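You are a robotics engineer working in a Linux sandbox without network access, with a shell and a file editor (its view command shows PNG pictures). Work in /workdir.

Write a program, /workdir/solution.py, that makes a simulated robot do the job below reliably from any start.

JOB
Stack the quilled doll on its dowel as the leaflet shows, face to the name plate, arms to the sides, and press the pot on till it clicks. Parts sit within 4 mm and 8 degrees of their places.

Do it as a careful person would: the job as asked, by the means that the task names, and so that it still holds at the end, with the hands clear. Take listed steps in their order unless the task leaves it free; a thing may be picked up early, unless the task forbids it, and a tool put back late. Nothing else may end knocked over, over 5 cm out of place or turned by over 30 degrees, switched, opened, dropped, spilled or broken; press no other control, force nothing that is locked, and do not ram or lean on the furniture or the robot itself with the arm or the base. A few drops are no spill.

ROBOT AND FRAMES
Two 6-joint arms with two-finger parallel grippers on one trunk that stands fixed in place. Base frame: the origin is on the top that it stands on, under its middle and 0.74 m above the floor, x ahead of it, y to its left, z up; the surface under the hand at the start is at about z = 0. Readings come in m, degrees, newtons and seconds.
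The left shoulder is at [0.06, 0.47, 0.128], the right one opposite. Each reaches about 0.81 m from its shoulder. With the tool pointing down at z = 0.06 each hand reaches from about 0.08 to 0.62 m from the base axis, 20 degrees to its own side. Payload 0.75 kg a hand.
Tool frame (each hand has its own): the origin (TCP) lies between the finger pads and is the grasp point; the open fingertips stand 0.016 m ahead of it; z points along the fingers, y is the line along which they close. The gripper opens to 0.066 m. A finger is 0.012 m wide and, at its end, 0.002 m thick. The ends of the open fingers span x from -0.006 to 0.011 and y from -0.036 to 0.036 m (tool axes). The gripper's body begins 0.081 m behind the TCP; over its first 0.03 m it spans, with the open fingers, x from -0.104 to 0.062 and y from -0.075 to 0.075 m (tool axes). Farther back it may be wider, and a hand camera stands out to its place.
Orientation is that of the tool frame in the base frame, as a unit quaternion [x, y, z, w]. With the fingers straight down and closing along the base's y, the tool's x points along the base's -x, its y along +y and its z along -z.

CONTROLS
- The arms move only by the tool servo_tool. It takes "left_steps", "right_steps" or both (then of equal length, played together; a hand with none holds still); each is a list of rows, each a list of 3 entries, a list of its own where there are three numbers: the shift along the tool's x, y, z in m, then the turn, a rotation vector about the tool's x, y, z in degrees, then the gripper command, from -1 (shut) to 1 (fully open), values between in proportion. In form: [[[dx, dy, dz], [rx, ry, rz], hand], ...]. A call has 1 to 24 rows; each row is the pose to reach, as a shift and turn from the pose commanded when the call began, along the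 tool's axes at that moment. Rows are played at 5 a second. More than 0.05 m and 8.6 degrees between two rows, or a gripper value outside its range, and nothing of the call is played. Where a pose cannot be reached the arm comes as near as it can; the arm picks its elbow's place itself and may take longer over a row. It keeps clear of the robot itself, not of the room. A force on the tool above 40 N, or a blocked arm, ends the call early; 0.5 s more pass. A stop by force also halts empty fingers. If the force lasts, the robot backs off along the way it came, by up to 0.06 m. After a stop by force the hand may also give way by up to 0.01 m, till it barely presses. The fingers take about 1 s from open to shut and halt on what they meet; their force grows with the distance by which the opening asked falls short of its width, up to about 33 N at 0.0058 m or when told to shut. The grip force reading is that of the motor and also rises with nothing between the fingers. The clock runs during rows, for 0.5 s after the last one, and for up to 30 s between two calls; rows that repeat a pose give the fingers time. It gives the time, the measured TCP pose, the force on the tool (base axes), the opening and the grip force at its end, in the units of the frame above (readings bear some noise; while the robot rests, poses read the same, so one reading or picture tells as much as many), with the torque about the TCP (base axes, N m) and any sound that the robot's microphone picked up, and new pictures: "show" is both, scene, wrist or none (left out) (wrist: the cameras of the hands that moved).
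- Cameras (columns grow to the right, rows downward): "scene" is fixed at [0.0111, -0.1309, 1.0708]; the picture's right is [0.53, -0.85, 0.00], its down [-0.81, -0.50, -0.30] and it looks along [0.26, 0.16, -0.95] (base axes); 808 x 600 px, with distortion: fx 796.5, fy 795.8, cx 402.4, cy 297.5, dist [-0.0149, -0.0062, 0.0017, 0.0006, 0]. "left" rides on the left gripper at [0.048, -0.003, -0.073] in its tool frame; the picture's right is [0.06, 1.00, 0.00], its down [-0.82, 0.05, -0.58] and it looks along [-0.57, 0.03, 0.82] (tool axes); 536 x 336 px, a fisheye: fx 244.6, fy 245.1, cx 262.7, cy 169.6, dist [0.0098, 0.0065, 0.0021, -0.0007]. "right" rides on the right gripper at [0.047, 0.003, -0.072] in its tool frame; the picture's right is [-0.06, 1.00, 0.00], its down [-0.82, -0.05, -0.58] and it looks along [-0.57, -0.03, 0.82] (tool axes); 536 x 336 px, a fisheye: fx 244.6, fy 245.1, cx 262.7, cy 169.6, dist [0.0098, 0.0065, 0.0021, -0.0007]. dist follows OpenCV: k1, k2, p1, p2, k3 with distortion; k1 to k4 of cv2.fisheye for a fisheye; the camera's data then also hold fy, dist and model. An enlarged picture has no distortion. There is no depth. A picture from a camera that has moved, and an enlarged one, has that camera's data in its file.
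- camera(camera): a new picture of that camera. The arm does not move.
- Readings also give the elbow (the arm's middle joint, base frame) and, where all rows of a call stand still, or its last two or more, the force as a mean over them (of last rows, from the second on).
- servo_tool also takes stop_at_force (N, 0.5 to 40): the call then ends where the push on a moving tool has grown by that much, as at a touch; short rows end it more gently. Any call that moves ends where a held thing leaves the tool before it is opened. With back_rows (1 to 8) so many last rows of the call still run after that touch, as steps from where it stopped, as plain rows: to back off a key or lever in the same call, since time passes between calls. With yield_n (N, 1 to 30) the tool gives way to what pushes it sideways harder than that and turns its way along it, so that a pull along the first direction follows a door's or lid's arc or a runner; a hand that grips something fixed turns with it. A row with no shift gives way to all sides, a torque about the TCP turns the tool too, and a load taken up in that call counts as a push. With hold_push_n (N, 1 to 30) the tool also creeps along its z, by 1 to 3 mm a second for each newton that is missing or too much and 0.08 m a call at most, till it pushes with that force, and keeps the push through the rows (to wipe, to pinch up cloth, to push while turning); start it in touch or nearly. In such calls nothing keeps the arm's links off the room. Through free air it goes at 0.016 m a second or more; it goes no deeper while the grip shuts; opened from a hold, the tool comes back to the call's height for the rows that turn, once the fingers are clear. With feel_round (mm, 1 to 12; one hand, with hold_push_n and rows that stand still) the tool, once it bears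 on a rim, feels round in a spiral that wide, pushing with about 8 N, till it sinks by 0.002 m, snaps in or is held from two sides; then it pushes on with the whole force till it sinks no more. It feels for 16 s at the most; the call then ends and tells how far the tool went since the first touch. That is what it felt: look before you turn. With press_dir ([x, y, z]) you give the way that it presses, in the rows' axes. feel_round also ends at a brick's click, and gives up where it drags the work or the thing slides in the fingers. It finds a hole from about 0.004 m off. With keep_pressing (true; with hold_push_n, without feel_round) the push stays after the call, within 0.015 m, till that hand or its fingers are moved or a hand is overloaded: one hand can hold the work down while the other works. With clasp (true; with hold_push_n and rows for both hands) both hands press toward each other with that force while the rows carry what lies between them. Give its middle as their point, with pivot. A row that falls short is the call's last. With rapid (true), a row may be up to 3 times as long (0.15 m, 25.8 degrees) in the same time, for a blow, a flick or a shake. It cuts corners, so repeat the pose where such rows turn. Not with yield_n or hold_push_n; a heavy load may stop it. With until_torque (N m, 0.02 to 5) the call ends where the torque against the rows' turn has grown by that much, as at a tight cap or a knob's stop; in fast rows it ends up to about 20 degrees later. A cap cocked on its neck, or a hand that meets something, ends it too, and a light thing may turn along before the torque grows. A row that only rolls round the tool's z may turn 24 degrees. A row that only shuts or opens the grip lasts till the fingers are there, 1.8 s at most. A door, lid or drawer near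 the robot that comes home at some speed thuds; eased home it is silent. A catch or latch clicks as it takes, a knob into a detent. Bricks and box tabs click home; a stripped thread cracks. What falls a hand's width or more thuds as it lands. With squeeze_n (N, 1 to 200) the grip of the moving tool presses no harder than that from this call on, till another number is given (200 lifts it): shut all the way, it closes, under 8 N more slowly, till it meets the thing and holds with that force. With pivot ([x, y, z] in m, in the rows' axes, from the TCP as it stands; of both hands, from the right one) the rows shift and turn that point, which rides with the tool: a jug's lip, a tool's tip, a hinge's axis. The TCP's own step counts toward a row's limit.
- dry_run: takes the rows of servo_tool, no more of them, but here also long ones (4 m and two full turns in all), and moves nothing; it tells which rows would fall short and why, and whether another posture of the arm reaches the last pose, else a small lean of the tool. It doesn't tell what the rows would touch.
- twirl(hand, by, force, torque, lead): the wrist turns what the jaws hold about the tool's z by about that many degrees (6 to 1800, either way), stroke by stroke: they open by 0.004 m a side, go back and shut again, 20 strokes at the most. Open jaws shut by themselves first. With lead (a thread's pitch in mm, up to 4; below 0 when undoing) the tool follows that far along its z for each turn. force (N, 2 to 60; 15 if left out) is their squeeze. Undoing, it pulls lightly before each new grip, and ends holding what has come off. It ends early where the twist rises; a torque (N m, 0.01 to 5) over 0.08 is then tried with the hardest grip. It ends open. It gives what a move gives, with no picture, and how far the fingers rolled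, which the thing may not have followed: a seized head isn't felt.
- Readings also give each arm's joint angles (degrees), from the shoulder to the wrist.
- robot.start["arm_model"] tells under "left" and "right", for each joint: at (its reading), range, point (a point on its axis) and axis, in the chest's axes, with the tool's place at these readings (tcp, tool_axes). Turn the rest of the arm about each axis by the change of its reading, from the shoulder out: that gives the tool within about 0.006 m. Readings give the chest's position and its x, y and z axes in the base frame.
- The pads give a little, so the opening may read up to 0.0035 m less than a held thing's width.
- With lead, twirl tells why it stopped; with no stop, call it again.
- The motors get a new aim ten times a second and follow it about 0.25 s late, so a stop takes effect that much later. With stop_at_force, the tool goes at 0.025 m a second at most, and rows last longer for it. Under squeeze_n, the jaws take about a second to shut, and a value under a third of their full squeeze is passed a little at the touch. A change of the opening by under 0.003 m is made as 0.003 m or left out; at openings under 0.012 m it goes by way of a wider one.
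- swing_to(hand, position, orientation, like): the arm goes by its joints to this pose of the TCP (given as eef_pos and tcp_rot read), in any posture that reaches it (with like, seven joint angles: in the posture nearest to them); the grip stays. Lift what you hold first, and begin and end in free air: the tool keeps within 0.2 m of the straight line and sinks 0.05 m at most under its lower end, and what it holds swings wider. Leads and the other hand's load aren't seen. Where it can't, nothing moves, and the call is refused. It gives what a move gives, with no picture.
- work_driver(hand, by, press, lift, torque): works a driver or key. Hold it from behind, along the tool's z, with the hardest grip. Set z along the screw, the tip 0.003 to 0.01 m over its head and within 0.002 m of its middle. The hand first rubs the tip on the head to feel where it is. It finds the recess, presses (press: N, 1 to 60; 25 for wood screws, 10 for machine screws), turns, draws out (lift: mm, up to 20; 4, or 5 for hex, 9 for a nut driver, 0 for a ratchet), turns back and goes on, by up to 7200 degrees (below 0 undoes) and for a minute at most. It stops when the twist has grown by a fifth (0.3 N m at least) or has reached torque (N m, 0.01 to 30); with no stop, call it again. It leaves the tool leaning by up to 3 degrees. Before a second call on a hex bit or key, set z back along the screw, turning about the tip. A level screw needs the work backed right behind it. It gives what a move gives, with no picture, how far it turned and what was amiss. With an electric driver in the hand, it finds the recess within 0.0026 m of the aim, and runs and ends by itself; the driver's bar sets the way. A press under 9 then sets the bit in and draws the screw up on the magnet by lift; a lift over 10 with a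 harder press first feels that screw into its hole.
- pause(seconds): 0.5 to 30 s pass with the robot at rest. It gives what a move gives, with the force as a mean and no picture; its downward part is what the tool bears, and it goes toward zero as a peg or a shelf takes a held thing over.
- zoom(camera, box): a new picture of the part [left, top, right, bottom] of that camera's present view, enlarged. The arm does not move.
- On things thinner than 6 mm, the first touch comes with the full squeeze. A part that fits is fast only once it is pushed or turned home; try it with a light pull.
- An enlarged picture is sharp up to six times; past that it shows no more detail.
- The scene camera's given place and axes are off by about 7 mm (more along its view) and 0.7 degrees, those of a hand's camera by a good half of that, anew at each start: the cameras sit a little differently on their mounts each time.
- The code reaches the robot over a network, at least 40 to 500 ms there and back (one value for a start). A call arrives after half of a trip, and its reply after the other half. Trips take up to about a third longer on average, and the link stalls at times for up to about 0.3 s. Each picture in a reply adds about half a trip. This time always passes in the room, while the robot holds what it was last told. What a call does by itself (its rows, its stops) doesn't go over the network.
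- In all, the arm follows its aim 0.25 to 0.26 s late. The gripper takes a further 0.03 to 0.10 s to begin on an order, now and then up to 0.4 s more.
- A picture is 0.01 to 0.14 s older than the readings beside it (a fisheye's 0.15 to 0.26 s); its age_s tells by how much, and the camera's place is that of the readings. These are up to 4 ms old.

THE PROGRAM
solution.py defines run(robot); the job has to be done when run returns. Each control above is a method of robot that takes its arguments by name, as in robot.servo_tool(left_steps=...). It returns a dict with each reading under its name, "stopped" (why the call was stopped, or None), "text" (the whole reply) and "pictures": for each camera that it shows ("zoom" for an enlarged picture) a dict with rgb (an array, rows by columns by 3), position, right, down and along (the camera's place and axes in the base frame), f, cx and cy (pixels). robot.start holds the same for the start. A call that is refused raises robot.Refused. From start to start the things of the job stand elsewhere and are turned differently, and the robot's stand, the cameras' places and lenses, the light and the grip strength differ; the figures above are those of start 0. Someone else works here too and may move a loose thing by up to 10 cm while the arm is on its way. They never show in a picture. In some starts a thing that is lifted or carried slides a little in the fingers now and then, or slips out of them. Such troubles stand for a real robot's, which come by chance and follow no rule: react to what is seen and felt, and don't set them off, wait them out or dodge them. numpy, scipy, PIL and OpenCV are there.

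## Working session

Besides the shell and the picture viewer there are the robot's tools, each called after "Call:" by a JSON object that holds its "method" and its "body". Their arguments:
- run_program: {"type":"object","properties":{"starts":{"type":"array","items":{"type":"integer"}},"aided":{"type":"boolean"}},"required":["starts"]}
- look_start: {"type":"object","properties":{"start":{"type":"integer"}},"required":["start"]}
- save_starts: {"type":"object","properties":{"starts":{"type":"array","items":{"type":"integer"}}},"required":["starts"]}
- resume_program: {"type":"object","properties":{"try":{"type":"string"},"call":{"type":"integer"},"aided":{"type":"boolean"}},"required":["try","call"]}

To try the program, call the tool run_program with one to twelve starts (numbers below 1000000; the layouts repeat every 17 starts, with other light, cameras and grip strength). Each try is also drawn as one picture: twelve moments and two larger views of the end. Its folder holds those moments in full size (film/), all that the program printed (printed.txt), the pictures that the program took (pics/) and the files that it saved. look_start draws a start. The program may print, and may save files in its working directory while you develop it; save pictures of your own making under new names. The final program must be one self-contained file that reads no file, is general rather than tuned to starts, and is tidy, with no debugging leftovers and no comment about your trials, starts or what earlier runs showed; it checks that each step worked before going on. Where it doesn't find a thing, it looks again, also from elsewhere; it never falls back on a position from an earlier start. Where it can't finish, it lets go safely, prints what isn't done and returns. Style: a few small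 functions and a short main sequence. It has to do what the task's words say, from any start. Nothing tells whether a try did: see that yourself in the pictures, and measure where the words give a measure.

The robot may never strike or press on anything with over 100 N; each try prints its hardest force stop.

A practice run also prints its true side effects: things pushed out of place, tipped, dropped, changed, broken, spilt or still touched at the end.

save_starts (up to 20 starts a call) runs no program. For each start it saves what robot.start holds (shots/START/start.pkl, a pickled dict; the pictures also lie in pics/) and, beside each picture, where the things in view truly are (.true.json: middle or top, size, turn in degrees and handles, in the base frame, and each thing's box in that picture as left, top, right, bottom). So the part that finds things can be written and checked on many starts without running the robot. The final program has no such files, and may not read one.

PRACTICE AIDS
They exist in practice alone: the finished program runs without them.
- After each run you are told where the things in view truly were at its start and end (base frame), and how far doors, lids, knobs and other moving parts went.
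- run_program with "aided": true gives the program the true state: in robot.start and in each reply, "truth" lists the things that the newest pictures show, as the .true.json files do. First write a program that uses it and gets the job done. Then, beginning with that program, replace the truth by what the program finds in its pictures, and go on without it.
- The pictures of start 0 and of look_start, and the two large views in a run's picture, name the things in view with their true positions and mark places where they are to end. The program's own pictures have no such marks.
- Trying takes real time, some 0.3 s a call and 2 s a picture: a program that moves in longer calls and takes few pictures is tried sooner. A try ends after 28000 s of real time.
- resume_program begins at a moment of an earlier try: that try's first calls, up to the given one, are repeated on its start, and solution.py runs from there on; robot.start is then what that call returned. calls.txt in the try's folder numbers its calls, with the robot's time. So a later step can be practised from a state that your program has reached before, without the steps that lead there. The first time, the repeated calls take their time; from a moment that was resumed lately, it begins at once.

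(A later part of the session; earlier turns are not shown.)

```bash
cd /workdir && head -110 runs/014_start13/log.txt | cut -c1-200; tail -20 runs/014_start13/log.txt
```

```text
1    TEXT ["left joints allow a turn about the tool's z of: [180.0, -160.0]"]
1      line z250.0 err [1.6 1.2 3.6] F [5.1, -3.3, 3.7] 0.066
2    TEXT ["right joints allow a turn about the tool's z of: [160.0, -180.0]"]
2      line z250.0 err [ 1.4 -1.4  5.3] F [6.1, 3.0, 4.6] 0.066
3    TEXT ["left joints allow a turn about the tool's z of: [200.0, -140.0]"]
8    TEXT ["left joints allow a turn about the tool's z of: [260.0, -90.0]"]
13    TEXT ["left joints allow a turn about the tool's z of: [300.0, -40.0]"]
18    TEXT ["left joints allow a turn about the tool's z of: [270.0, -70.0]"]
23    TEXT ["left joints allow a turn about the tool's z of: [310.0, -30.0]"]
28    TEXT ["left joints allow a turn about the tool's z of: [250.0, -90.0]"]
33    TEXT ["left joints allow a turn about the tool's z of: [140.0, -210.0]"]
38    TEXT ["left joints allow a turn about the tool's z of: [80.0, -260.0]"]
43    TEXT ["left joints allow a turn about the tool's z of: [180.0, -160.0]"]
44    TEXT ["right joints allow a turn about the tool's z of: [140.0, -200.0]"]
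49    TEXT ["right joints allow a turn about the tool's z of: [90.0, -260.0]"]
54    TEXT ["right joints allow a turn about the tool's z of: [40.0, -300.0]"]
59    TEXT ["right joints allow a turn about the tool's z of: [70.0, -270.0]"]
64    TEXT ["right joints allow a turn about the tool's z of: [30.0, -310.0]"]
69    TEXT ["right joints allow a turn about the tool's z of: [90.0, -250.0]"]
74    TEXT ["right joints allow a turn about the tool's z of: [210.0, -140.0]"]
79    TEXT ["right joints allow a turn about the tool's z of: [260.0, -80.0]"]
84    TEXT ["right joints allow a turn about the tool's z of: [160.0, -180.0]"]
cal [-1.5 -0.1  0.   4.5  0.8 -0.1] [-3.3 -1.7  8.5] [2.  0.5 0.8]
cal [ 2.4  0.2 -0.2 -5.2 -1.   4.8] [3.5 6.4 5.7] [3.6 0.2 0.4]
84 map leaflet (435.5 38.7 0.0) t0.0 y2.0 stand (262.0 -61.5 0.0) t0.0 y-171.0 {'red': [[190, 284]], 'yellow': [[221, 64]], 'teal': [[320, 263]], 'orange': [[76, 106]], 'purple': [[283, 178]], 'pink':
85    TEXT ["right joints allow a turn about the tool's z of: [90.0, -260.0]"]
88    TEXT ["right joints allow a turn about the tool's z of: [160.0, -180.0]"]
89    TEXT ["left joints allow a turn about the tool's z of: [230.0, -110.0]"]
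92   examine (188.8 286.1 5.2) t0.3 y-0.0 share 0.94 [192 282   5] t0 y-94
92 PLAN red skirt coil cost 2.23 left tilt 42 heading 150 [-44.  20. 118. -15.  81. -10.]
93    TEXT ["left joints allow a turn about the tool's z of: [180.0, -160.0]"]
94    TEXT ["left joints allow a turn about the tool's z of: [180.0, -160.0]"]
96   pick_up (188.5 286.5 4.7) t0.3 y-0.0 share 0.95 [192 282   5] t0 y-94
97    TEXT ["left joints allow a turn about the tool's z of: [180.0, -160.0]"]
97      line z27.2 err [-0.1 -0.3 -1.2] F [1.3, -1.3, 3.6] 0.066
98    TEXT ["left joints allow a turn about the tool's z of: [180.0, -160.0]"]
98      line z15.2 err [-0.1 -0.1  0.4] F [1.3, -1.3, 3.9] 0.066
99    TEXT ["left joints allow a turn about the tool's z of: [180.0, -160.0]"]
100    TEXT ["left joints allow a turn about the tool's z of: [180.0, -160.0]"]
100      line z54.8 err [ 1.5 -2.  -0.5] F [-0.3, 0.2, -5.6] 0.0549
102   measure_hold (189.7 284.6 44.9) t0.9 y-0.1 share 0.92 [194 280  45] t1 y-94
      hold [-2.4  0.1 11.9] axis [42.4 -0.2] w 0.0549 14.5
104    TEXT ["left joints allow a turn about the tool's z of: [70.0, -270.0]"]
105    TEXT ["left joints allow a turn about the tool's z of: [50.0, -290.0]"]
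107   measure_hold (318.6 -82.5 200.3) t0.3 y-171.1 share 0.93 [322 -86 200] t0 y95
      hold [-2.5  0.1 11.9] axis [42.1 -0.2] w 0.0549 15.2
108   stand (260.0 -62.4 0.0) t0.0 y-172.3 tilt 0.1 share 0.84 [264 -66  90] t0 y-172
109    TEXT ["left joints allow a turn about the tool's z of: [60.0, -280.0]"]
109      line z208.5 err [ 0.  -1.1 -5.2] F [3.3, -16.5, 1.7] 0.0549
110    TEXT ["left joints allow a turn about the tool's z of: [60.0, -280.0]"]
110      line z208.5 err [0.2 0.6 1.4] F [0.9, 1.0, -5.3] 0.0549
111    TEXT ["left joints allow a turn about the tool's z of: [60.0, -280.0]"]
111      line z208.5 err [-0.1 -0.7 -0.5] F [3.7, -17.4, 2.3] 0.0549
113   measure_hold (260.4 -62.0 197.8) t0.2 y-172.5 share 0.94 [264 -66 198] t0 y93
      hold [-2.5  0.1 11.9] axis [42.1 -0.2] w 0.0549 15.3
114    TEXT ["left joints allow a turn about the tool's z of: [60.0, -280.0]"]
114      line z197.0 err [-1.4  0.3 -0.5] F [2.0, -14.5, 1.8] 0.0549
115    TEXT ["left joints allow a turn about the tool's z of: [60.0, -280.0]"]
115      line z197.0 err [0.2 0.5 1.4] F [-2.4, 8.5, -4.4] 0.0549
116    TEXT ["left joints allow a turn about the tool's z of: [60.0, -280.0]"]
116      line z197.0 err [0.5 0.7 1.6] F [-0.7, 10.8, -4.3] 0.0549
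117    TEXT ["left joints allow a turn about the tool's z of: [60.0, -280.0]"]
117      line z197.0 err [0.9 0.2 2.2] F [-0.2, 13.0, -4.3] 0.0549
118    TEXT ["left joints allow a turn about the tool's z of: [60.0, -280.0]"]
118      line z197.0 err [ 0.3 -0.5  1.5] F [1.1, -7.7, 3.1] 0.0549
119    TEXT ["left joints allow a turn about the tool's z of: [60.0, -280.0]"]
119      line z197.0 err [-0.  -0.3 -0.4] F [1.8, -8.8, 3.8] 0.0549
120    TEXT ["left joints allow a turn about the tool's z of: [60.0, -280.0]"]
120      line z192.5 err [-0.6  0.  -1.1] F [1.7, -11.1, 2.5] 0.0549
121    TEXT ["left joints allow a turn about the tool's z of: [60.0, -280.0]"]
121      line z187.5 err [-1.2 -0.4 -0.2] F [1.4, -10.6, 3.0] 0.0549
123   measure_hold (259.9 -61.9 177.1) t0.4 y-173.2 share 0.88 [264 -66 177] t0 y92
      hold [-2.5  0.1 11.9] axis [42.3 -0.2] w 0.0549 14.6
124    TEXT ["left joints allow a turn about the tool's z of: [70.0, -280.0]"]
124      line z173.9 err [-0.8 -0.6 -0. ] F [-0.2, -1.7, 4.7] 0.0549
125    TEXT ["left joints allow a turn about the tool's z of: [70.0, -280.0]"]
125      line z160.4 err [-0.4 -0.7  1.8] F [-0.3, -2.2, 5.9] 0.0549
126    TEXT ["left joints allow a turn about the tool's z of: [70.0, -270.0]"]
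126      line z146.8 err [-0.3 -0.8  1.5] F [-0.4, -2.8, 4.5] 0.0549
127    TEXT ["left joints allow a turn about the tool's z of: [70.0, -270.0]"]
127      line z133.3 err [-0.1 -0.5  0.3] F [0.4, -2.5, 4.7] 0.0549
128    TEXT ["left joints allow a turn about the tool's z of: [70.0, -270.0]"]
128      line z119.7 err [-0.3 -0.3  0.5] F [-0.5, -3.6, 4.8] 0.0549
129    TEXT ["left joints allow a turn about the tool's z of: [70.0, -270.0]"]
129      line z106.2 err [-0.4 -0.3  0.9] F [-0.3, -3.3, 4.4] 0.0549
130    TEXT ["left joints allow a turn about the tool's z of: [70.0, -270.0]"]
130      line z92.6 err [-0.5  0.3  0.1] F [-1.1, -5.0, 5.2] 0.0549
131    TEXT ["left joints allow a turn about the tool's z of: [80.0, -270.0]"]
131      line z79.1 err [ 0.   0.2 -1.8] F [-1.1, -4.2, 4.1] 0.0549
132    TEXT ["left joints allow a turn about the tool's z of: [80.0, -260.0]"]
132      line z65.6 err [-0.   0.1 -0.5] F [-0.4, -1.1, 4.4] 0.0549
133    TEXT ["left joints allow a turn about the tool's z of: [80.0, -260.0]"]
133      line z52.0 err [0.1 0.2 0.3] F [-0.7, -2.6, 4.7] 0.0549
134    TEXT ["left joints allow a turn about the tool's z of: [80.0, -260.0]"]
134      line z38.5 err [0.3 0.1 0.5] F [-0.1, -0.4, 4.7] 0.0549
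135    TEXT ["left joints allow a turn about the tool's z of: [80.0, -260.0]"]
136    TEXT ["left joints allow a turn about the tool's z of: [60.0, -290.0]"]
136      line z219.5 err [ 1.4 -5.  -7.7] F [-1.5, 1.9, -5.5] 0.0639
138   thread_on (261.0 -61.4 29.5) t0.9 y-172.3 share 0.66 [264 -65  29] t0 y94
139    TEXT ["left joints allow a turn about the tool's z of: [60.0, -280.0]"]
142   examine (222.0 66.1 13.3) t1.5 y-0.0 share 0.91 [225  62  13] t0 y-180
142 PLAN yellow skirt coil cost 1.75 left tilt 49 heading 40 [-84.  43.  78.  34.  91.  43.]
143    TEXT ["left joints allow a turn about the tool's z of: [120.0, -220.0]"]
144    TEXT ["left joints allow a turn about the tool's z of: [120.0, -220.0]"]
146   pick_up (222.2 66.8 12.8) t0.4 y-0.0 share 0.89 [225  62  13] t0 y-180
147    TEXT ["left joints allow a turn about the tool's z of: [130.0, -220.0]"]
147      line z34.2 err [ 0.2 -0.5 -1.1] F [0.3, -2.0, 2.4] 0.0639
148    TEXT ["left joints allow a turn about the tool's z of: [130.0, -210.0]"]
148      line z22.2 err [ 0.1  0.1 -0.2] F [1.1, -2.7, 3.8] 0.0639
149    TEXT ["left joints allow a turn about the tool's z of: [130.0, -210.0]"]
  File "solution.py", line 1140, in g
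    try: r = f(*a, **k)
             ~^^^^^^^^^
  File "solution.py", line 1035, in pick_up
    arm.settle(seen @ grip, MM)
    ~~~~~~~~~~^^^^^^^^^^^^^^^^^
  File "solution.py", line 584, in settle
    self.line(pose, 0.01)
    ~~~~~~~~~^^^^^^^^^^^^
  File "solution.py", line 1140, in g
    try: r = f(*a, **k)
             ~^^^^^^^^^
  File "solution.py", line 579, in line
    self.follow(self.joints_for(moved_to(spin(share * twist) @ start, origin(start) + share * way)), **options)
    ~~~~~~~~~~~^^^^^^^^^^^^^^^^^^^^^^^^^^^^^^^^^^^^^^^^^^^^^^^^^^^^^^^^^^^^^^^^^^^^^^^^^^^^^^^^^^^^^^^^^^^^^^^^
  File "solution.py", line 559, in follow
    raise Setback(f"the {self.side} arm {self.reply['stopped']}")
<run_path>.Setback: the left arm stopped in row 1 (left hand): the force on the tool passed its limit at 40 N (the readings are from after the stop); the commanded pose is now the measured one

real time 436 cpu 31
```

```bash
cd /workdir && ls && wc -l src/*.py dev/*.py
```

```text
build.sh
dev
mont.py
pics
runs
shots
solution.py
src
start0
v
   95 src/a_geom.py
  159 src/b_models.py
  216 src/c_vision.py
  146 src/d_arm.py
   72 src/e_calib.py
  117 src/f_scene.py
  123 src/g_plan.py
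  181 src/h_task.py
   58 dev/an3.py
   31 dev/an4.py
   41 dev/an5.py
   28 dev/an6.py
   16 dev/an7.py
   14 dev/an8.py
   37 dev/an9.py
   47 dev/base.py
   65 dev/debug.py
   20 dev/e1.py
   20 dev/e2.py
   18 dev/e3.py
   33 dev/e4.py
   20 dev/e5.py
   13 dev/e6.py
    8 dev/ed.py
   20 dev/fit0.py
   10 dev/logtools.py
   24 dev/off.py
   28 dev/t1.py
   19 dev/t2.py
   22 dev/t3.py
   13 dev/t4.py
   19 dev/t5.py
 1733 total
```

```bash
cd /workdir && cat src/a_geom.py src/b_models.py src/c_vision.py
```

```text
"""Stack the quilled doll on its dowel and press the pot on.

The hand cameras first calibrate both arms on the cork boards and map the table. Each part is
then found by fitting its shape to enlarged pictures, gripped, measured again in the fingers,
guided down the dowel and checked on its seat. Poses are 4 x 4 matrices; lengths are in metres.
"""
from itertools import combinations

import cv2
import numpy as np
from scipy.optimize import least_squares
from scipy.spatial import cKDTree
from scipy.spatial.distance import cdist
from scipy.spatial.transform import Rotation

MM = 0.001
UP = np.array([0.0, 0.0, 1.0])


class Setback(Exception):
    """A step did not work and may be tried again."""


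# ---------------------------------------------------------------- geometry

def unit(v):
    return v / np.maximum(np.linalg.norm(v, axis=-1, keepdims=True), 1e-12)


def shift(p):
    """Pure translation(s)."""
    p = np.asarray(p, float)
    T = np.tile(np.eye(4), p.shape[:-1] + (1, 1))
    T[..., :3, 3] = p
    return T


def spin(rotvec):
    """Pure rotation(s) by a rotation vector in radians."""
    T = shift(np.zeros(np.shape(rotvec)))
    R = Rotation.from_rotvec(np.reshape(rotvec, (-1, 3))).as_matrix()
    T[..., :3, :3] = R.reshape(T.shape[:-2] + (3, 3))
    return T


def turn(axis, degrees):
    return spin(np.multiply.outer(np.radians(degrees), np.eye(3)["xyz".index(axis)]))


def inverse(T):
    return np.linalg.inv(T)


def origin(T):
    return T[..., :3, 3]


def moved_to(T, p):
    return shift(p - origin(T)) @ T


def rotate(T, vectors):
    return vectors @ np.swapaxes(T[..., :3, :3], -1, -2)


def transform(T, points):
    return rotate(T, points) + T[..., None, :3, 3]


def rotvec_of(T):
    R = Rotation.from_matrix(T[..., :3, :3].reshape(-1, 3, 3))
    return R.as_rotvec().reshape(T.shape[:-2] + (3,))


def angle_of(T):
    return np.degrees(np.linalg.norm(rotvec_of(T), axis=-1))


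def tilt_of(T):
    return np.degrees(np.arccos(np.clip(T[..., 2, 2], -1, 1)))


def yaw_of(T):
    return np.degrees(np.arctan2(-T[..., 0, 1], T[..., 1, 1]))


def wrap(degrees, period=360):
    return (degrees + period / 2) % period - period / 2


def grid(*axes):
    """All combinations of the given values, one to a row."""
    return np.stack(np.meshgrid(*axes, indexing="ij"), -1).reshape(-1, len(axes)).astype(float)


# ---------------------------------------------------------------- shapes of the things

class Lathe:
    """A turned solid, given by (radius, height) pairs in mm, with or without a dowel hole."""

    def __init__(self, profile, colour, bored=False, frame=np.eye(4)):
        self.outer, self.colour, self.frame = np.array(profile) * MM, colour, frame
        low, high = profile[0][1], profile[-1][1]
        bore = [(4.2, low), (3.5, low + 0.8), (3.5, high - 0.8), (4.2, high)]
        self.inner = np.array(bore if bored else [(0, low), (0, high)]) * MM
        self.corners = np.vstack([self.outer, self.inner[::-1]])
        self.sides = np.roll(self.corners, -1, 0) - self.corners
        self.normals = unit(self.sides[:, ::-1] * [1, -1])

    @staticmethod
    def swept(rz, angle):
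        return np.stack([rz[:, 0] * np.cos(angle), rz[:, 0] * np.sin(angle), rz[:, 1]], -1)

    def contains(self, points):
        x, y, z = transform(inverse(self.frame), points).T
        outer = np.interp(z, self.outer[:, 1], self.outer[:, 0], left=0, right=0)
        inner = np.interp(z, self.inner[:, 1], self.inner[:, 0])
        return (np.hypot(x, y) < outer - 0.02 * MM) & (np.hypot(x, y) > inner + 0.02 * MM)

    def rims(self, eye):
        """Points and tangents of the circles that show as edges."""
        angle = np.linspace(0, 2 * np.pi, int(20 + 2500 * self.outer[:, 0].max()), endpoint=False)
        outward = eye[0] * np.cos(angle) + eye[1] * np.sin(angle)
        facing = (self.normals[:, :1] * (outward - self.corners[:, :1])
                  + self.normals[:, 1:] * (eye[2] - self.corners[:, 1:])) > 0
        sharp = (self.normals * np.roll(self.normals, 1, 0)).sum(1) < 0.77
        shows = (facing != np.roll(facing, 1, 0)) | (facing & sharp[:, None])
        i, k = np.nonzero(shows & (self.corners[:, :1] > 0))
        return self.swept(self.corners[i], angle[k]), np.c_[-np.sin(angle[k]), np.cos(angle[k]), 0 * k]

    def flanks(self, eye):
        """Points and tangents of the straight lines where the surface curves out of sight."""
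        i, rz = self.along_sides(len(self.outer) - 1, 1.2 * MM)
        normal = self.normals[i]
        cosine = (rz[:, 0] - normal[:, 1] * (eye[2] - rz[:, 1]) / normal[:, 0]) / (np.hypot(*eye[:2]) + 1e-9)
        seen = np.repeat(np.nonzero(abs(cosine) < 1)[0], 2)
        angle = np.arctan2(eye[1], eye[0]) + np.arccos(cosine[seen]) * (-1) ** np.arange(len(seen))
        return self.swept(rz[seen], angle), self.swept(unit(self.sides[i[seen]]), angle)

    def along_sides(self, count, spacing):
        steps = np.ceil(np.linalg.norm(self.sides[:count], axis=1) / spacing).astype(int)
        i = np.repeat(np.arange(count), steps)
        share = np.concatenate([(np.arange(n) + 0.5) / n for n in steps])
        return i, self.corners[i] + self.sides[i] * share[:, None]

    def outline(self, eye):
        eye = transform(inverse(self.frame), eye)[0]
        points, tangents = map(np.vstack, zip(self.rims(eye), self.flanks(eye)))
        return transform(self.frame, points), rotate(self.frame, tangents)

    def surface(self, spacing):
        """Evenly spread points and normals of the outside."""
        i, rz = self.along_sides(len(self.corners), spacing / 8)
        outside = (i < len(self.outer)) | (i == len(self.corners) - 1)
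        area = np.cumsum(2 * np.pi * rz[:, 0] * spacing / 8 * outside)
        k = np.searchsorted(area, np.arange(spacing ** 2 / 2, area[-1], spacing ** 2))
        angle = np.arange(len(k)) * np.pi * (3 - 5 ** 0.5)
        return (transform(self.frame, self.swept(rz[k], angle)),
                rotate(self.frame, self.swept(self.normals[i[k]], angle)))


class Part:
    """A part of the doll: z runs up its hole, x to its front, the origin is where it is gripped.

    `period` is the turn after which it looks the same (0 if round); `two_sided` parts have no top.
    """

    def __init__(self, name, lathes, period=0, two_sided=False):
        self.name, self.lathes, self.period, self.two_sided = name, lathes, period, two_sided
        self.colour, body = lathes[0].colour, lathes[0].outer
        self.radius, self.below, self.above = body[:, 0].max(), -body[0, 1], body[-1, 1]
        self.spacing = MM + self.radius / 12
        surfaces = [lathe.surface(self.spacing) for lathe in lathes]
        points, normals = map(np.vstack, zip(*surfaces))
        paint = np.repeat([lathe.colour for lathe in lathes], [len(s[0]) for s in surfaces])
        bare = ~self.contains(points + 0.1 * MM * normals)
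        self.points, self.normals, self.paint = points[bare], normals[bare], paint[bare]
        self.extent = np.linalg.norm(points, axis=1).max()

    def contains(self, points):
        return np.any([lathe.contains(points) for lathe in self.lathes], axis=0)

    def outline(self, eye):
        """Points and tangents of the edges that are seen from `eye`."""
        points, tangents = map(np.vstack, zip(*(lathe.outline(eye) for lathe in self.lathes)))
        rays = points + np.geomspace(0.3 * MM, 40 * MM, 14)[:, None, None] * unit(eye - points)
        seen = ~self.contains(rays.reshape(-1, 3)).reshape(len(rays), -1).any(0)
        return points[seen], tangents[seen]


def coil(name, colour, diameter, height=10):
    profile = [(diameter / 2, -height / 2), (diameter / 2, height / 2)]
    return Part(name, [Lathe(profile, colour, True)], two_sided=True)


def pair_of_arms():
    across = turn("x", 90)
    forearm = [(2.7, 0), (2.7, 23.5), (3.8, 25.5), (2.9, 29.5), (1.8, 30.5)]
    return Part("pair of arms", [
        Lathe([(13.5, -4.5), (13.5, 4.5)], "blue", True),
        Lathe([(4.3, -24), (4.3, 24)], "blue", frame=across),
        Lathe([(2.8, -39), (2.8, 39)], "skin", frame=across),
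        Lathe(forearm, "skin", frame=shift([0, 41 * MM, 0])),
        Lathe(forearm, "skin", frame=shift([0, -41 * MM, 0]))], period=180)


def doll_head():
    half = [(14, 2), (13.2, 5.8), (11.2, 9.6), (8, 13)]
    skull = Lathe([(r, -z) for r, z in half[::-1]] + half, "hair", True)
    bun = Lathe([(4.5, 12.5), (7, 16.5), (4.5, 21.5)], "hair", frame=turn("y", -90))
    head = Part("head", [skull, bun], period=360)
    x, y, z = head.points.T
    head.paint[(abs(z) > 12.9 * MM) | ((x > 0.47 * abs(y)) & (z < 5.5 * MM))] = "skin"
    return head


BODICE = Part("bodice", [Lathe([(11.5, -15), (13.5, -2), (13.5, 5)], "blue", True)])
ARMS, HEAD = pair_of_arms(), doll_head()
POT = Part("pot", [Lathe([(9, -12.5), (13.5, -8.5), (15.5, -3.5), (15.5, 3.5), (12.5, 9.5),
                          (7.5, 12.5), (7.5, 15), (10.5, 18.5)], "clay")])
LEAFLET_ORDER = [
    coil("red skirt coil", "red", 56), coil("yellow skirt coil", "yellow", 51),
    coil("teal skirt coil", "teal", 46), coil("orange skirt coil", "orange", 41),
    coil("purple skirt coil", "purple", 36), coil("pink skirt coil", "pink", 31),
    coil("belt", "green", 22), BODICE, ARMS, coil("necklace", "gold", 17, 9), HEAD,
    coil("head pad", "white", 23, 9), POT]

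BASE_HALF, BASE_TOP, DOWEL_TOP = 48 * MM, 22 * MM, 179 * MM


def seat_height(part):
    """Height of the part's origin in the finished doll."""
    under = LEAFLET_ORDER[:LEAFLET_ORDER.index(part)]
    return BASE_TOP + sum(p.below + p.above for p in under) + part.below


class Stand:
    """The stand, with the dowel bare from a given height up; x points to the name plate."""

    def __init__(self, bare_from):
        top = DOWEL_TOP / MM
        self.dowel = Part("dowel", [Lathe([(3, max(bare_from / MM, 120)), (3, top - 3), (1.4, top)], "wood")])

    def outline(self, eye):
        """The dowel's edges and, on each side, whichever edge of the base stands out farthest."""
        edges = [self.dowel.outline(eye)]
        ledges = np.array([(BASE_HALF - 0.2 * MM, BASE_TOP - 0.8 * MM), (50 * MM, 7.5 * MM), (50 * MM, 0.5 * MM)])
        for side in turn("z", [0, 90, 180, 270]):
            x, z = max(ledges, key=lambda ledge: (ledge[0] - eye @ side[:3, 0]) / (eye[2] - ledge[1]))
            points = transform(side, grid([x], np.linspace(-0.9 * x, 0.9 * x, 30), [z]))
            edges.append((points, np.tile(side[:3, 1], (len(points), 1))))
        return tuple(map(np.vstack, zip(*edges)))


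# ---------------------------------------------------------------- vision

TABLE_RGB = np.array([0.56, 0.62, 0.59])  # pictures are balanced so that the table has this colour
COLOURS = {  # hue, its tolerance, least and most saturation
    "red": (1, 8, 0.42, 1), "yellow": (59, 8, 0.4, 1), "teal": (165, 14, 0.34, 1),
    "orange": (28, 9, 0.58, 1), "purple": (271, 20, 0.24, 1), "pink": (324, 22, 0.14, 0.6),
    "green": (103, 18, 0.32, 1), "blue": (215, 14, 0.34, 1), "gold": (46, 7, 0.38, 1),
    "clay": (15, 7, 0.54, 1), "skin": (26, 12, 0.3, 1), "cork": (33, 7, 0.36, 0.58),
    "wood": (12, 16, 0.1, 0.53), "brass": (50, 12, 0.33, 1)}
FINGER = np.array([(-3.6, 0, 16), (6.2, 0, 16), (-3.6, 2, 16), (6.2, 2, 16),
                   (-21, 3, -40), (29, 3, -40), (29, 28, -40), (29, 60, -50), (-35, 5, -75), (-35, 60, -75)]) * MM


def colour_map(rgb, colour, size=None):
    """How surely, from 0 to 1, each pixel has that colour; `size` is the thing's width in pixels."""
    hue, saturation, value = cv2.split(cv2.cvtColor(rgb, cv2.COLOR_RGB2HSV))
    if colour in COLOURS:
        middle, tolerance, least, most = COLOURS[colour]
        margins = [(tolerance - abs(wrap(hue - middle))) / 3, (saturation - least) / 0.06,
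                   (most + 0.03 - saturation) / 0.06, (value - 0.14) / 0.04]
    elif colour == "hair":
        margins = [(0.52 - value / surroundings(value, size)) / 0.1, (0.4 - saturation) / 0.1]
    else:
        margins = [(value / surroundings(value, size) - 1.15) / 0.1, (0.16 - saturation) / 0.06,
                   (rgb[..., 0] / (rgb[..., 1] + 1e-6) - 0.93) / 0.02]
    return np.clip(0.5 + np.min(margins, axis=0), 0, 1).astype(np.float32)


def surroundings(value, size):
    """Median brightness around each pixel."""
    small = cv2.resize(np.uint8(np.clip(value * 160, 1, 255)), None, fx=8 / size, fy=8 / size,
                       interpolation=cv2.INTER_AREA)
    return cv2.resize(cv2.medianBlur(small, 17), value.shape[::-1]) / np.float32(160)


def sample(image, uv, outside=np.nan):
    u, v = np.float32(uv[..., 0]), np.float32(uv[..., 1])
    return cv2.remap(image, u, v, cv2.INTER_LINEAR, borderMode=cv2.BORDER_CONSTANT, borderValue=(outside,) * 4)


def camera_pose(picture):
    T = shift(picture["position"])
    T[:3, :3] = np.column_stack([picture["right"], picture["down"], picture["along"]])
    return shift(origin(T)) @ spin(rotvec_of(T))


def table_colour(pixels):
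    """The colour of the table, given pixels in which it is the commonest pale thing."""
    pixels = pixels.reshape(-1, 3).astype(float)
    pale = pixels[pixels.max(1) < 1.35 * pixels.min(1)]
    return np.median(pale[pale[:, 1] > 0.6 * np.percentile(pale[:, 1], 70)], axis=0)


class View:
    """An undistorted picture with its camera's pose."""

    def __init__(self, picture, pose, gain):
        self.rgb = cv2.GaussianBlur(np.float32(picture["rgb"] * gain), (0, 0), 0.8)
        self.picture, self.pose, self.eye = picture, pose, origin(pose)
        self.f, self.centre = picture["f"], np.array([picture["cx"], picture["cy"]])
        self.clear = np.ones(self.rgb.shape[:2], np.float32)

    def project(self, points):
        local = (points - self.eye) @ self.pose[:3, :3]
        return self.centre + self.f * local[..., :2] / np.maximum(local[..., 2:], MM)

    def own_rays(self, uv):
        return unit(np.insert((uv - self.centre) / self.f, 2, 1, axis=-1))

    def rays(self, uv):
        return rotate(self.pose, self.own_rays(uv))

    def on_level(self, uv, height):
        """The points at this height that show in these pixels."""
        rays = self.rays(uv)
        return self.eye + rays * (height - self.eye[2]) / np.minimum(rays[..., 2:], -0.01)

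    def pixels_per_metre(self, point):
        return self.f / max((point - self.eye) @ self.pose[:3, 2], 0.02)

    def hide(self, points):
        """Disregard what lies behind the hull of these points."""
        ahead = points[(points - self.eye) @ self.pose[:3, 2] > 5 * MM]
        if len(ahead):
            hull = cv2.convexHull(np.int32(self.project(ahead)))
            cv2.fillConvexPoly(self.clear, hull, 0)
            cv2.polylines(self.clear, [hull], True, 0, int(3 + self.f / 100))

    def colours_at(self, points):
        """What the view shows at these points; not a number where it does not show them."""
        return sample(np.where(self.clear[..., None] > 0, self.rgb, np.float32(np.nan)), self.project(points))


def edge_offsets(view, uv, normals, reach):
    """How far along each normal the likeliest edge lies; its contrast; whether it is in sight."""
    steps = np.arange(-reach - 2, reach + 3.0)
    line = uv[:, None] + normals[:, None] * steps[:, None]
    shades = np.sqrt(sample(view.rgb, line, 0))
    slope = np.linalg.norm(shades[:, 2:] - shades[:, :-2], axis=2)
    before, here, after = slope[:, :-2], slope[:, 1:-1], slope[:, 2:]
    clear = sample(view.clear, line, 0) > 0.99
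    peaks = here * (here >= before) * (here >= after) * clear[:, :-4] * clear[:, 4:]
    best = np.arange(len(uv)), np.argmax(peaks * np.exp(-(steps[2:-2] / reach) ** 2), axis=1)
    finer = 0.5 * (before - after)[best] / np.minimum((before - 2 * here + after)[best], -1e-9)
    return best[1] - reach + np.clip(finer, -1, 1), peaks[best], clear[:, reach + 2]


def fit_edges(view, shape, pose, reaches, expected=None, firmness=(1, 1, 1, 3, 3, 3)):
    """Move a pose till the shape's outline lies on the picture's edges: (pose, share that fits).

    `firmness` ties it to the expected pose, in pixels for each metre and radian of departure.
    """
    expected, tie = pose if expected is None else expected, np.square(firmness, dtype=float)
    for reach in reaches:
        points, tangents = shape.outline(origin(inverse(pose) @ view.pose))
        points = transform(pose, points)
        uv = view.project(points)
        normals = unit(view.project(points + 1e-5 * rotate(pose, tangents)) - uv)[:, ::-1] * [1, -1]
        offset, contrast, seen = edge_offsets(view, uv, normals, reach)
        slopes = np.stack([((view.project(points + 1e-6 * e) - uv) * normals).sum(1) for e in np.eye(3)], 1) / 1e-6
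        J = np.c_[slopes, np.cross(points - origin(pose), slopes)]
        back = np.r_[origin(expected) - origin(pose), rotvec_of(expected @ inverse(pose))]
        step = np.zeros(6)
        for spread in np.linspace(reach, 0.3 * reach, 4):
            weight = np.minimum(contrast / 0.04, 1) ** 2 * seen / (1 + ((offset - J @ step) / spread) ** 2) ** 2
            step = np.linalg.solve(J.T * weight @ J + np.diag(tie), J.T @ (weight * offset) + tie * back)
        pose = moved_to(spin(step[3:]) @ pose, origin(pose) + step[:3])
    fits = np.minimum(contrast / 0.025, 1) ** 2 * np.exp(-((offset - J @ step) / 1.3) ** 2)
    return pose, fits[seen].sum() / max(seen.sum(), 0.3 * len(seen))


class Patch:
    """The patch of a part's colour nearest to where the part is expected in a view."""

    def __init__(self, view, part, near):
        self.view, self.part, self.distance = view, part, np.linalg.norm(near - view.eye)
        size = 2 * part.radius * view.pixels_per_metre(near)
        sure = {colour: colour_map(view.rgb, colour, size) for colour in set(part.paint)}
        mask = np.uint8(cv2.GaussianBlur(sure[part.colour] * view.clear, (0, 0), size / 50) > 0.5)
        _, labels, stats, centres = cv2.connectedComponentsWithStats(mask)
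        sized = [i for i in range(1, len(stats)) if 0.15 < stats[i, 4] / size ** 2 < 2.2]
        if not sized:
            raise Setback(f"the {part.name} is not in view")
        best = min(sized, key=lambda i: np.linalg.norm(centres[i] - view.project(near)))
        self.centre, self.area = centres[best], stats[best, 4]
        self.reward = {colour: np.minimum(2 * sure[colour] - 1, 1 if colour == part.colour else 0.1) * view.clear
                       for colour in sure}

    def cover(self, poses):
        """Pixels of the part's surface points in each pose, and the area that each one covers."""
        points = transform(poses, self.part.points)
        sight = self.view.eye - points
        depth = -sight @ self.view.pose[:3, 2]
        facing = np.maximum((rotate(poses, self.part.normals) * sight).sum(-1), 0)
        return self.view.project(points), facing * (self.part.spacing * self.view.f) ** 2 / depth ** 3

    def centred(self, turns):
        """Poses with these rotations in which the part lies over the patch."""
        poses = moved_to(turns, self.view.eye + self.distance * self.view.rays(self.centre))
        uv, area = self.cover(poses)
        area = area * (self.part.paint == self.part.colour) + 1e-9
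        middle = (uv * area[..., None]).sum(1) / area.sum(1)[:, None]
        return moved_to(turns, self.view.eye + self.distance * self.view.rays(2 * self.centre - middle))

    def match(self, poses):
        """About 1 for a pose that explains the patch exactly."""
        uv, area = self.cover(poses)
        painted = {colour: self.part.paint == colour for colour in self.reward}
        return sum((sample(self.reward[colour], uv[:, k], 0) * area[:, k]).sum(1)
                   for colour, k in painted.items()) / self.area

    def polish(self, pose):
        noise = np.random.default_rng(0)
        for scale in np.geomspace(1, 0.25, 6):
            moves = rotate(self.view.pose, noise.normal(size=(80, 3)) * [0.6 * MM, 0.6 * MM, 4 * MM] * scale)
            tries = moved_to(spin(noise.normal(size=(80, 3)) * 0.1 * scale) @ pose, origin(pose) + moves)
            best = tries[np.argsort(-self.match(tries))[:8]]
            pose = moved_to(spin(rotvec_of(best @ inverse(pose)).mean(0)) @ pose, origin(best).mean(0))
        return pose


def difference(part, a, b):
    """Degrees between two poses of a part, leaving out the turns that make no difference."""
    between = inverse(a) @ b
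    tilt = abs(wrap(tilt_of(between), 180)) if part.two_sided else tilt_of(between)
    return np.maximum(tilt, abs(wrap(yaw_of(between), part.period))) if part.period else tilt


def likeliest_poses(patch, count):
    """The best of all ways that the part could lie, no two of them alike."""
    poses = patch.centred(spin(Rotation.random(2500 if patch.part.period else 400, 0).as_rotvec()))
    poses, chosen = poses[np.argsort(-patch.match(poses))], []
    while len(chosen) < count:
        chosen.append(poses[0])
        poses = poses[difference(patch.part, poses[0], poses) > 20]
    return chosen


def locate(view, part, guess):
    """The pose of a part that lies near the guess, however it is turned."""
    patch, found = Patch(view, part, origin(guess)), []
    starts = [patch.centred(guess[None])[0]] + [patch.polish(T) for T in likeliest_poses(patch, 5)]
    for start in starts:
        pose, share = fit_edges(view, part, start, (10, 7), firmness=(1, 1, 1, 60, 60, 60))
        pose, share = fit_edges(view, part, pose, (5, 4, 3, 3, 2, 2))
        match = patch.match(pose[None])[0]
        found.append((share + match - min(difference(part, guess, pose), 20) / 500, share, match, pose))
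    _, share, match, pose = max(found, key=lambda entry: entry[0])
    if share < 0.4 or match < 0.55:
        raise Setback(f"what is in view does not look like the {part.name}")
    if part.two_sided and pose[:3, 2] @ guess[:3, 2] < 0:
        pose = pose @ turn("x", 180)
    off = yaw_of(inverse(pose) @ guess)
    return pose @ turn("z", off - wrap(off, part.period) if part.period else off)
```

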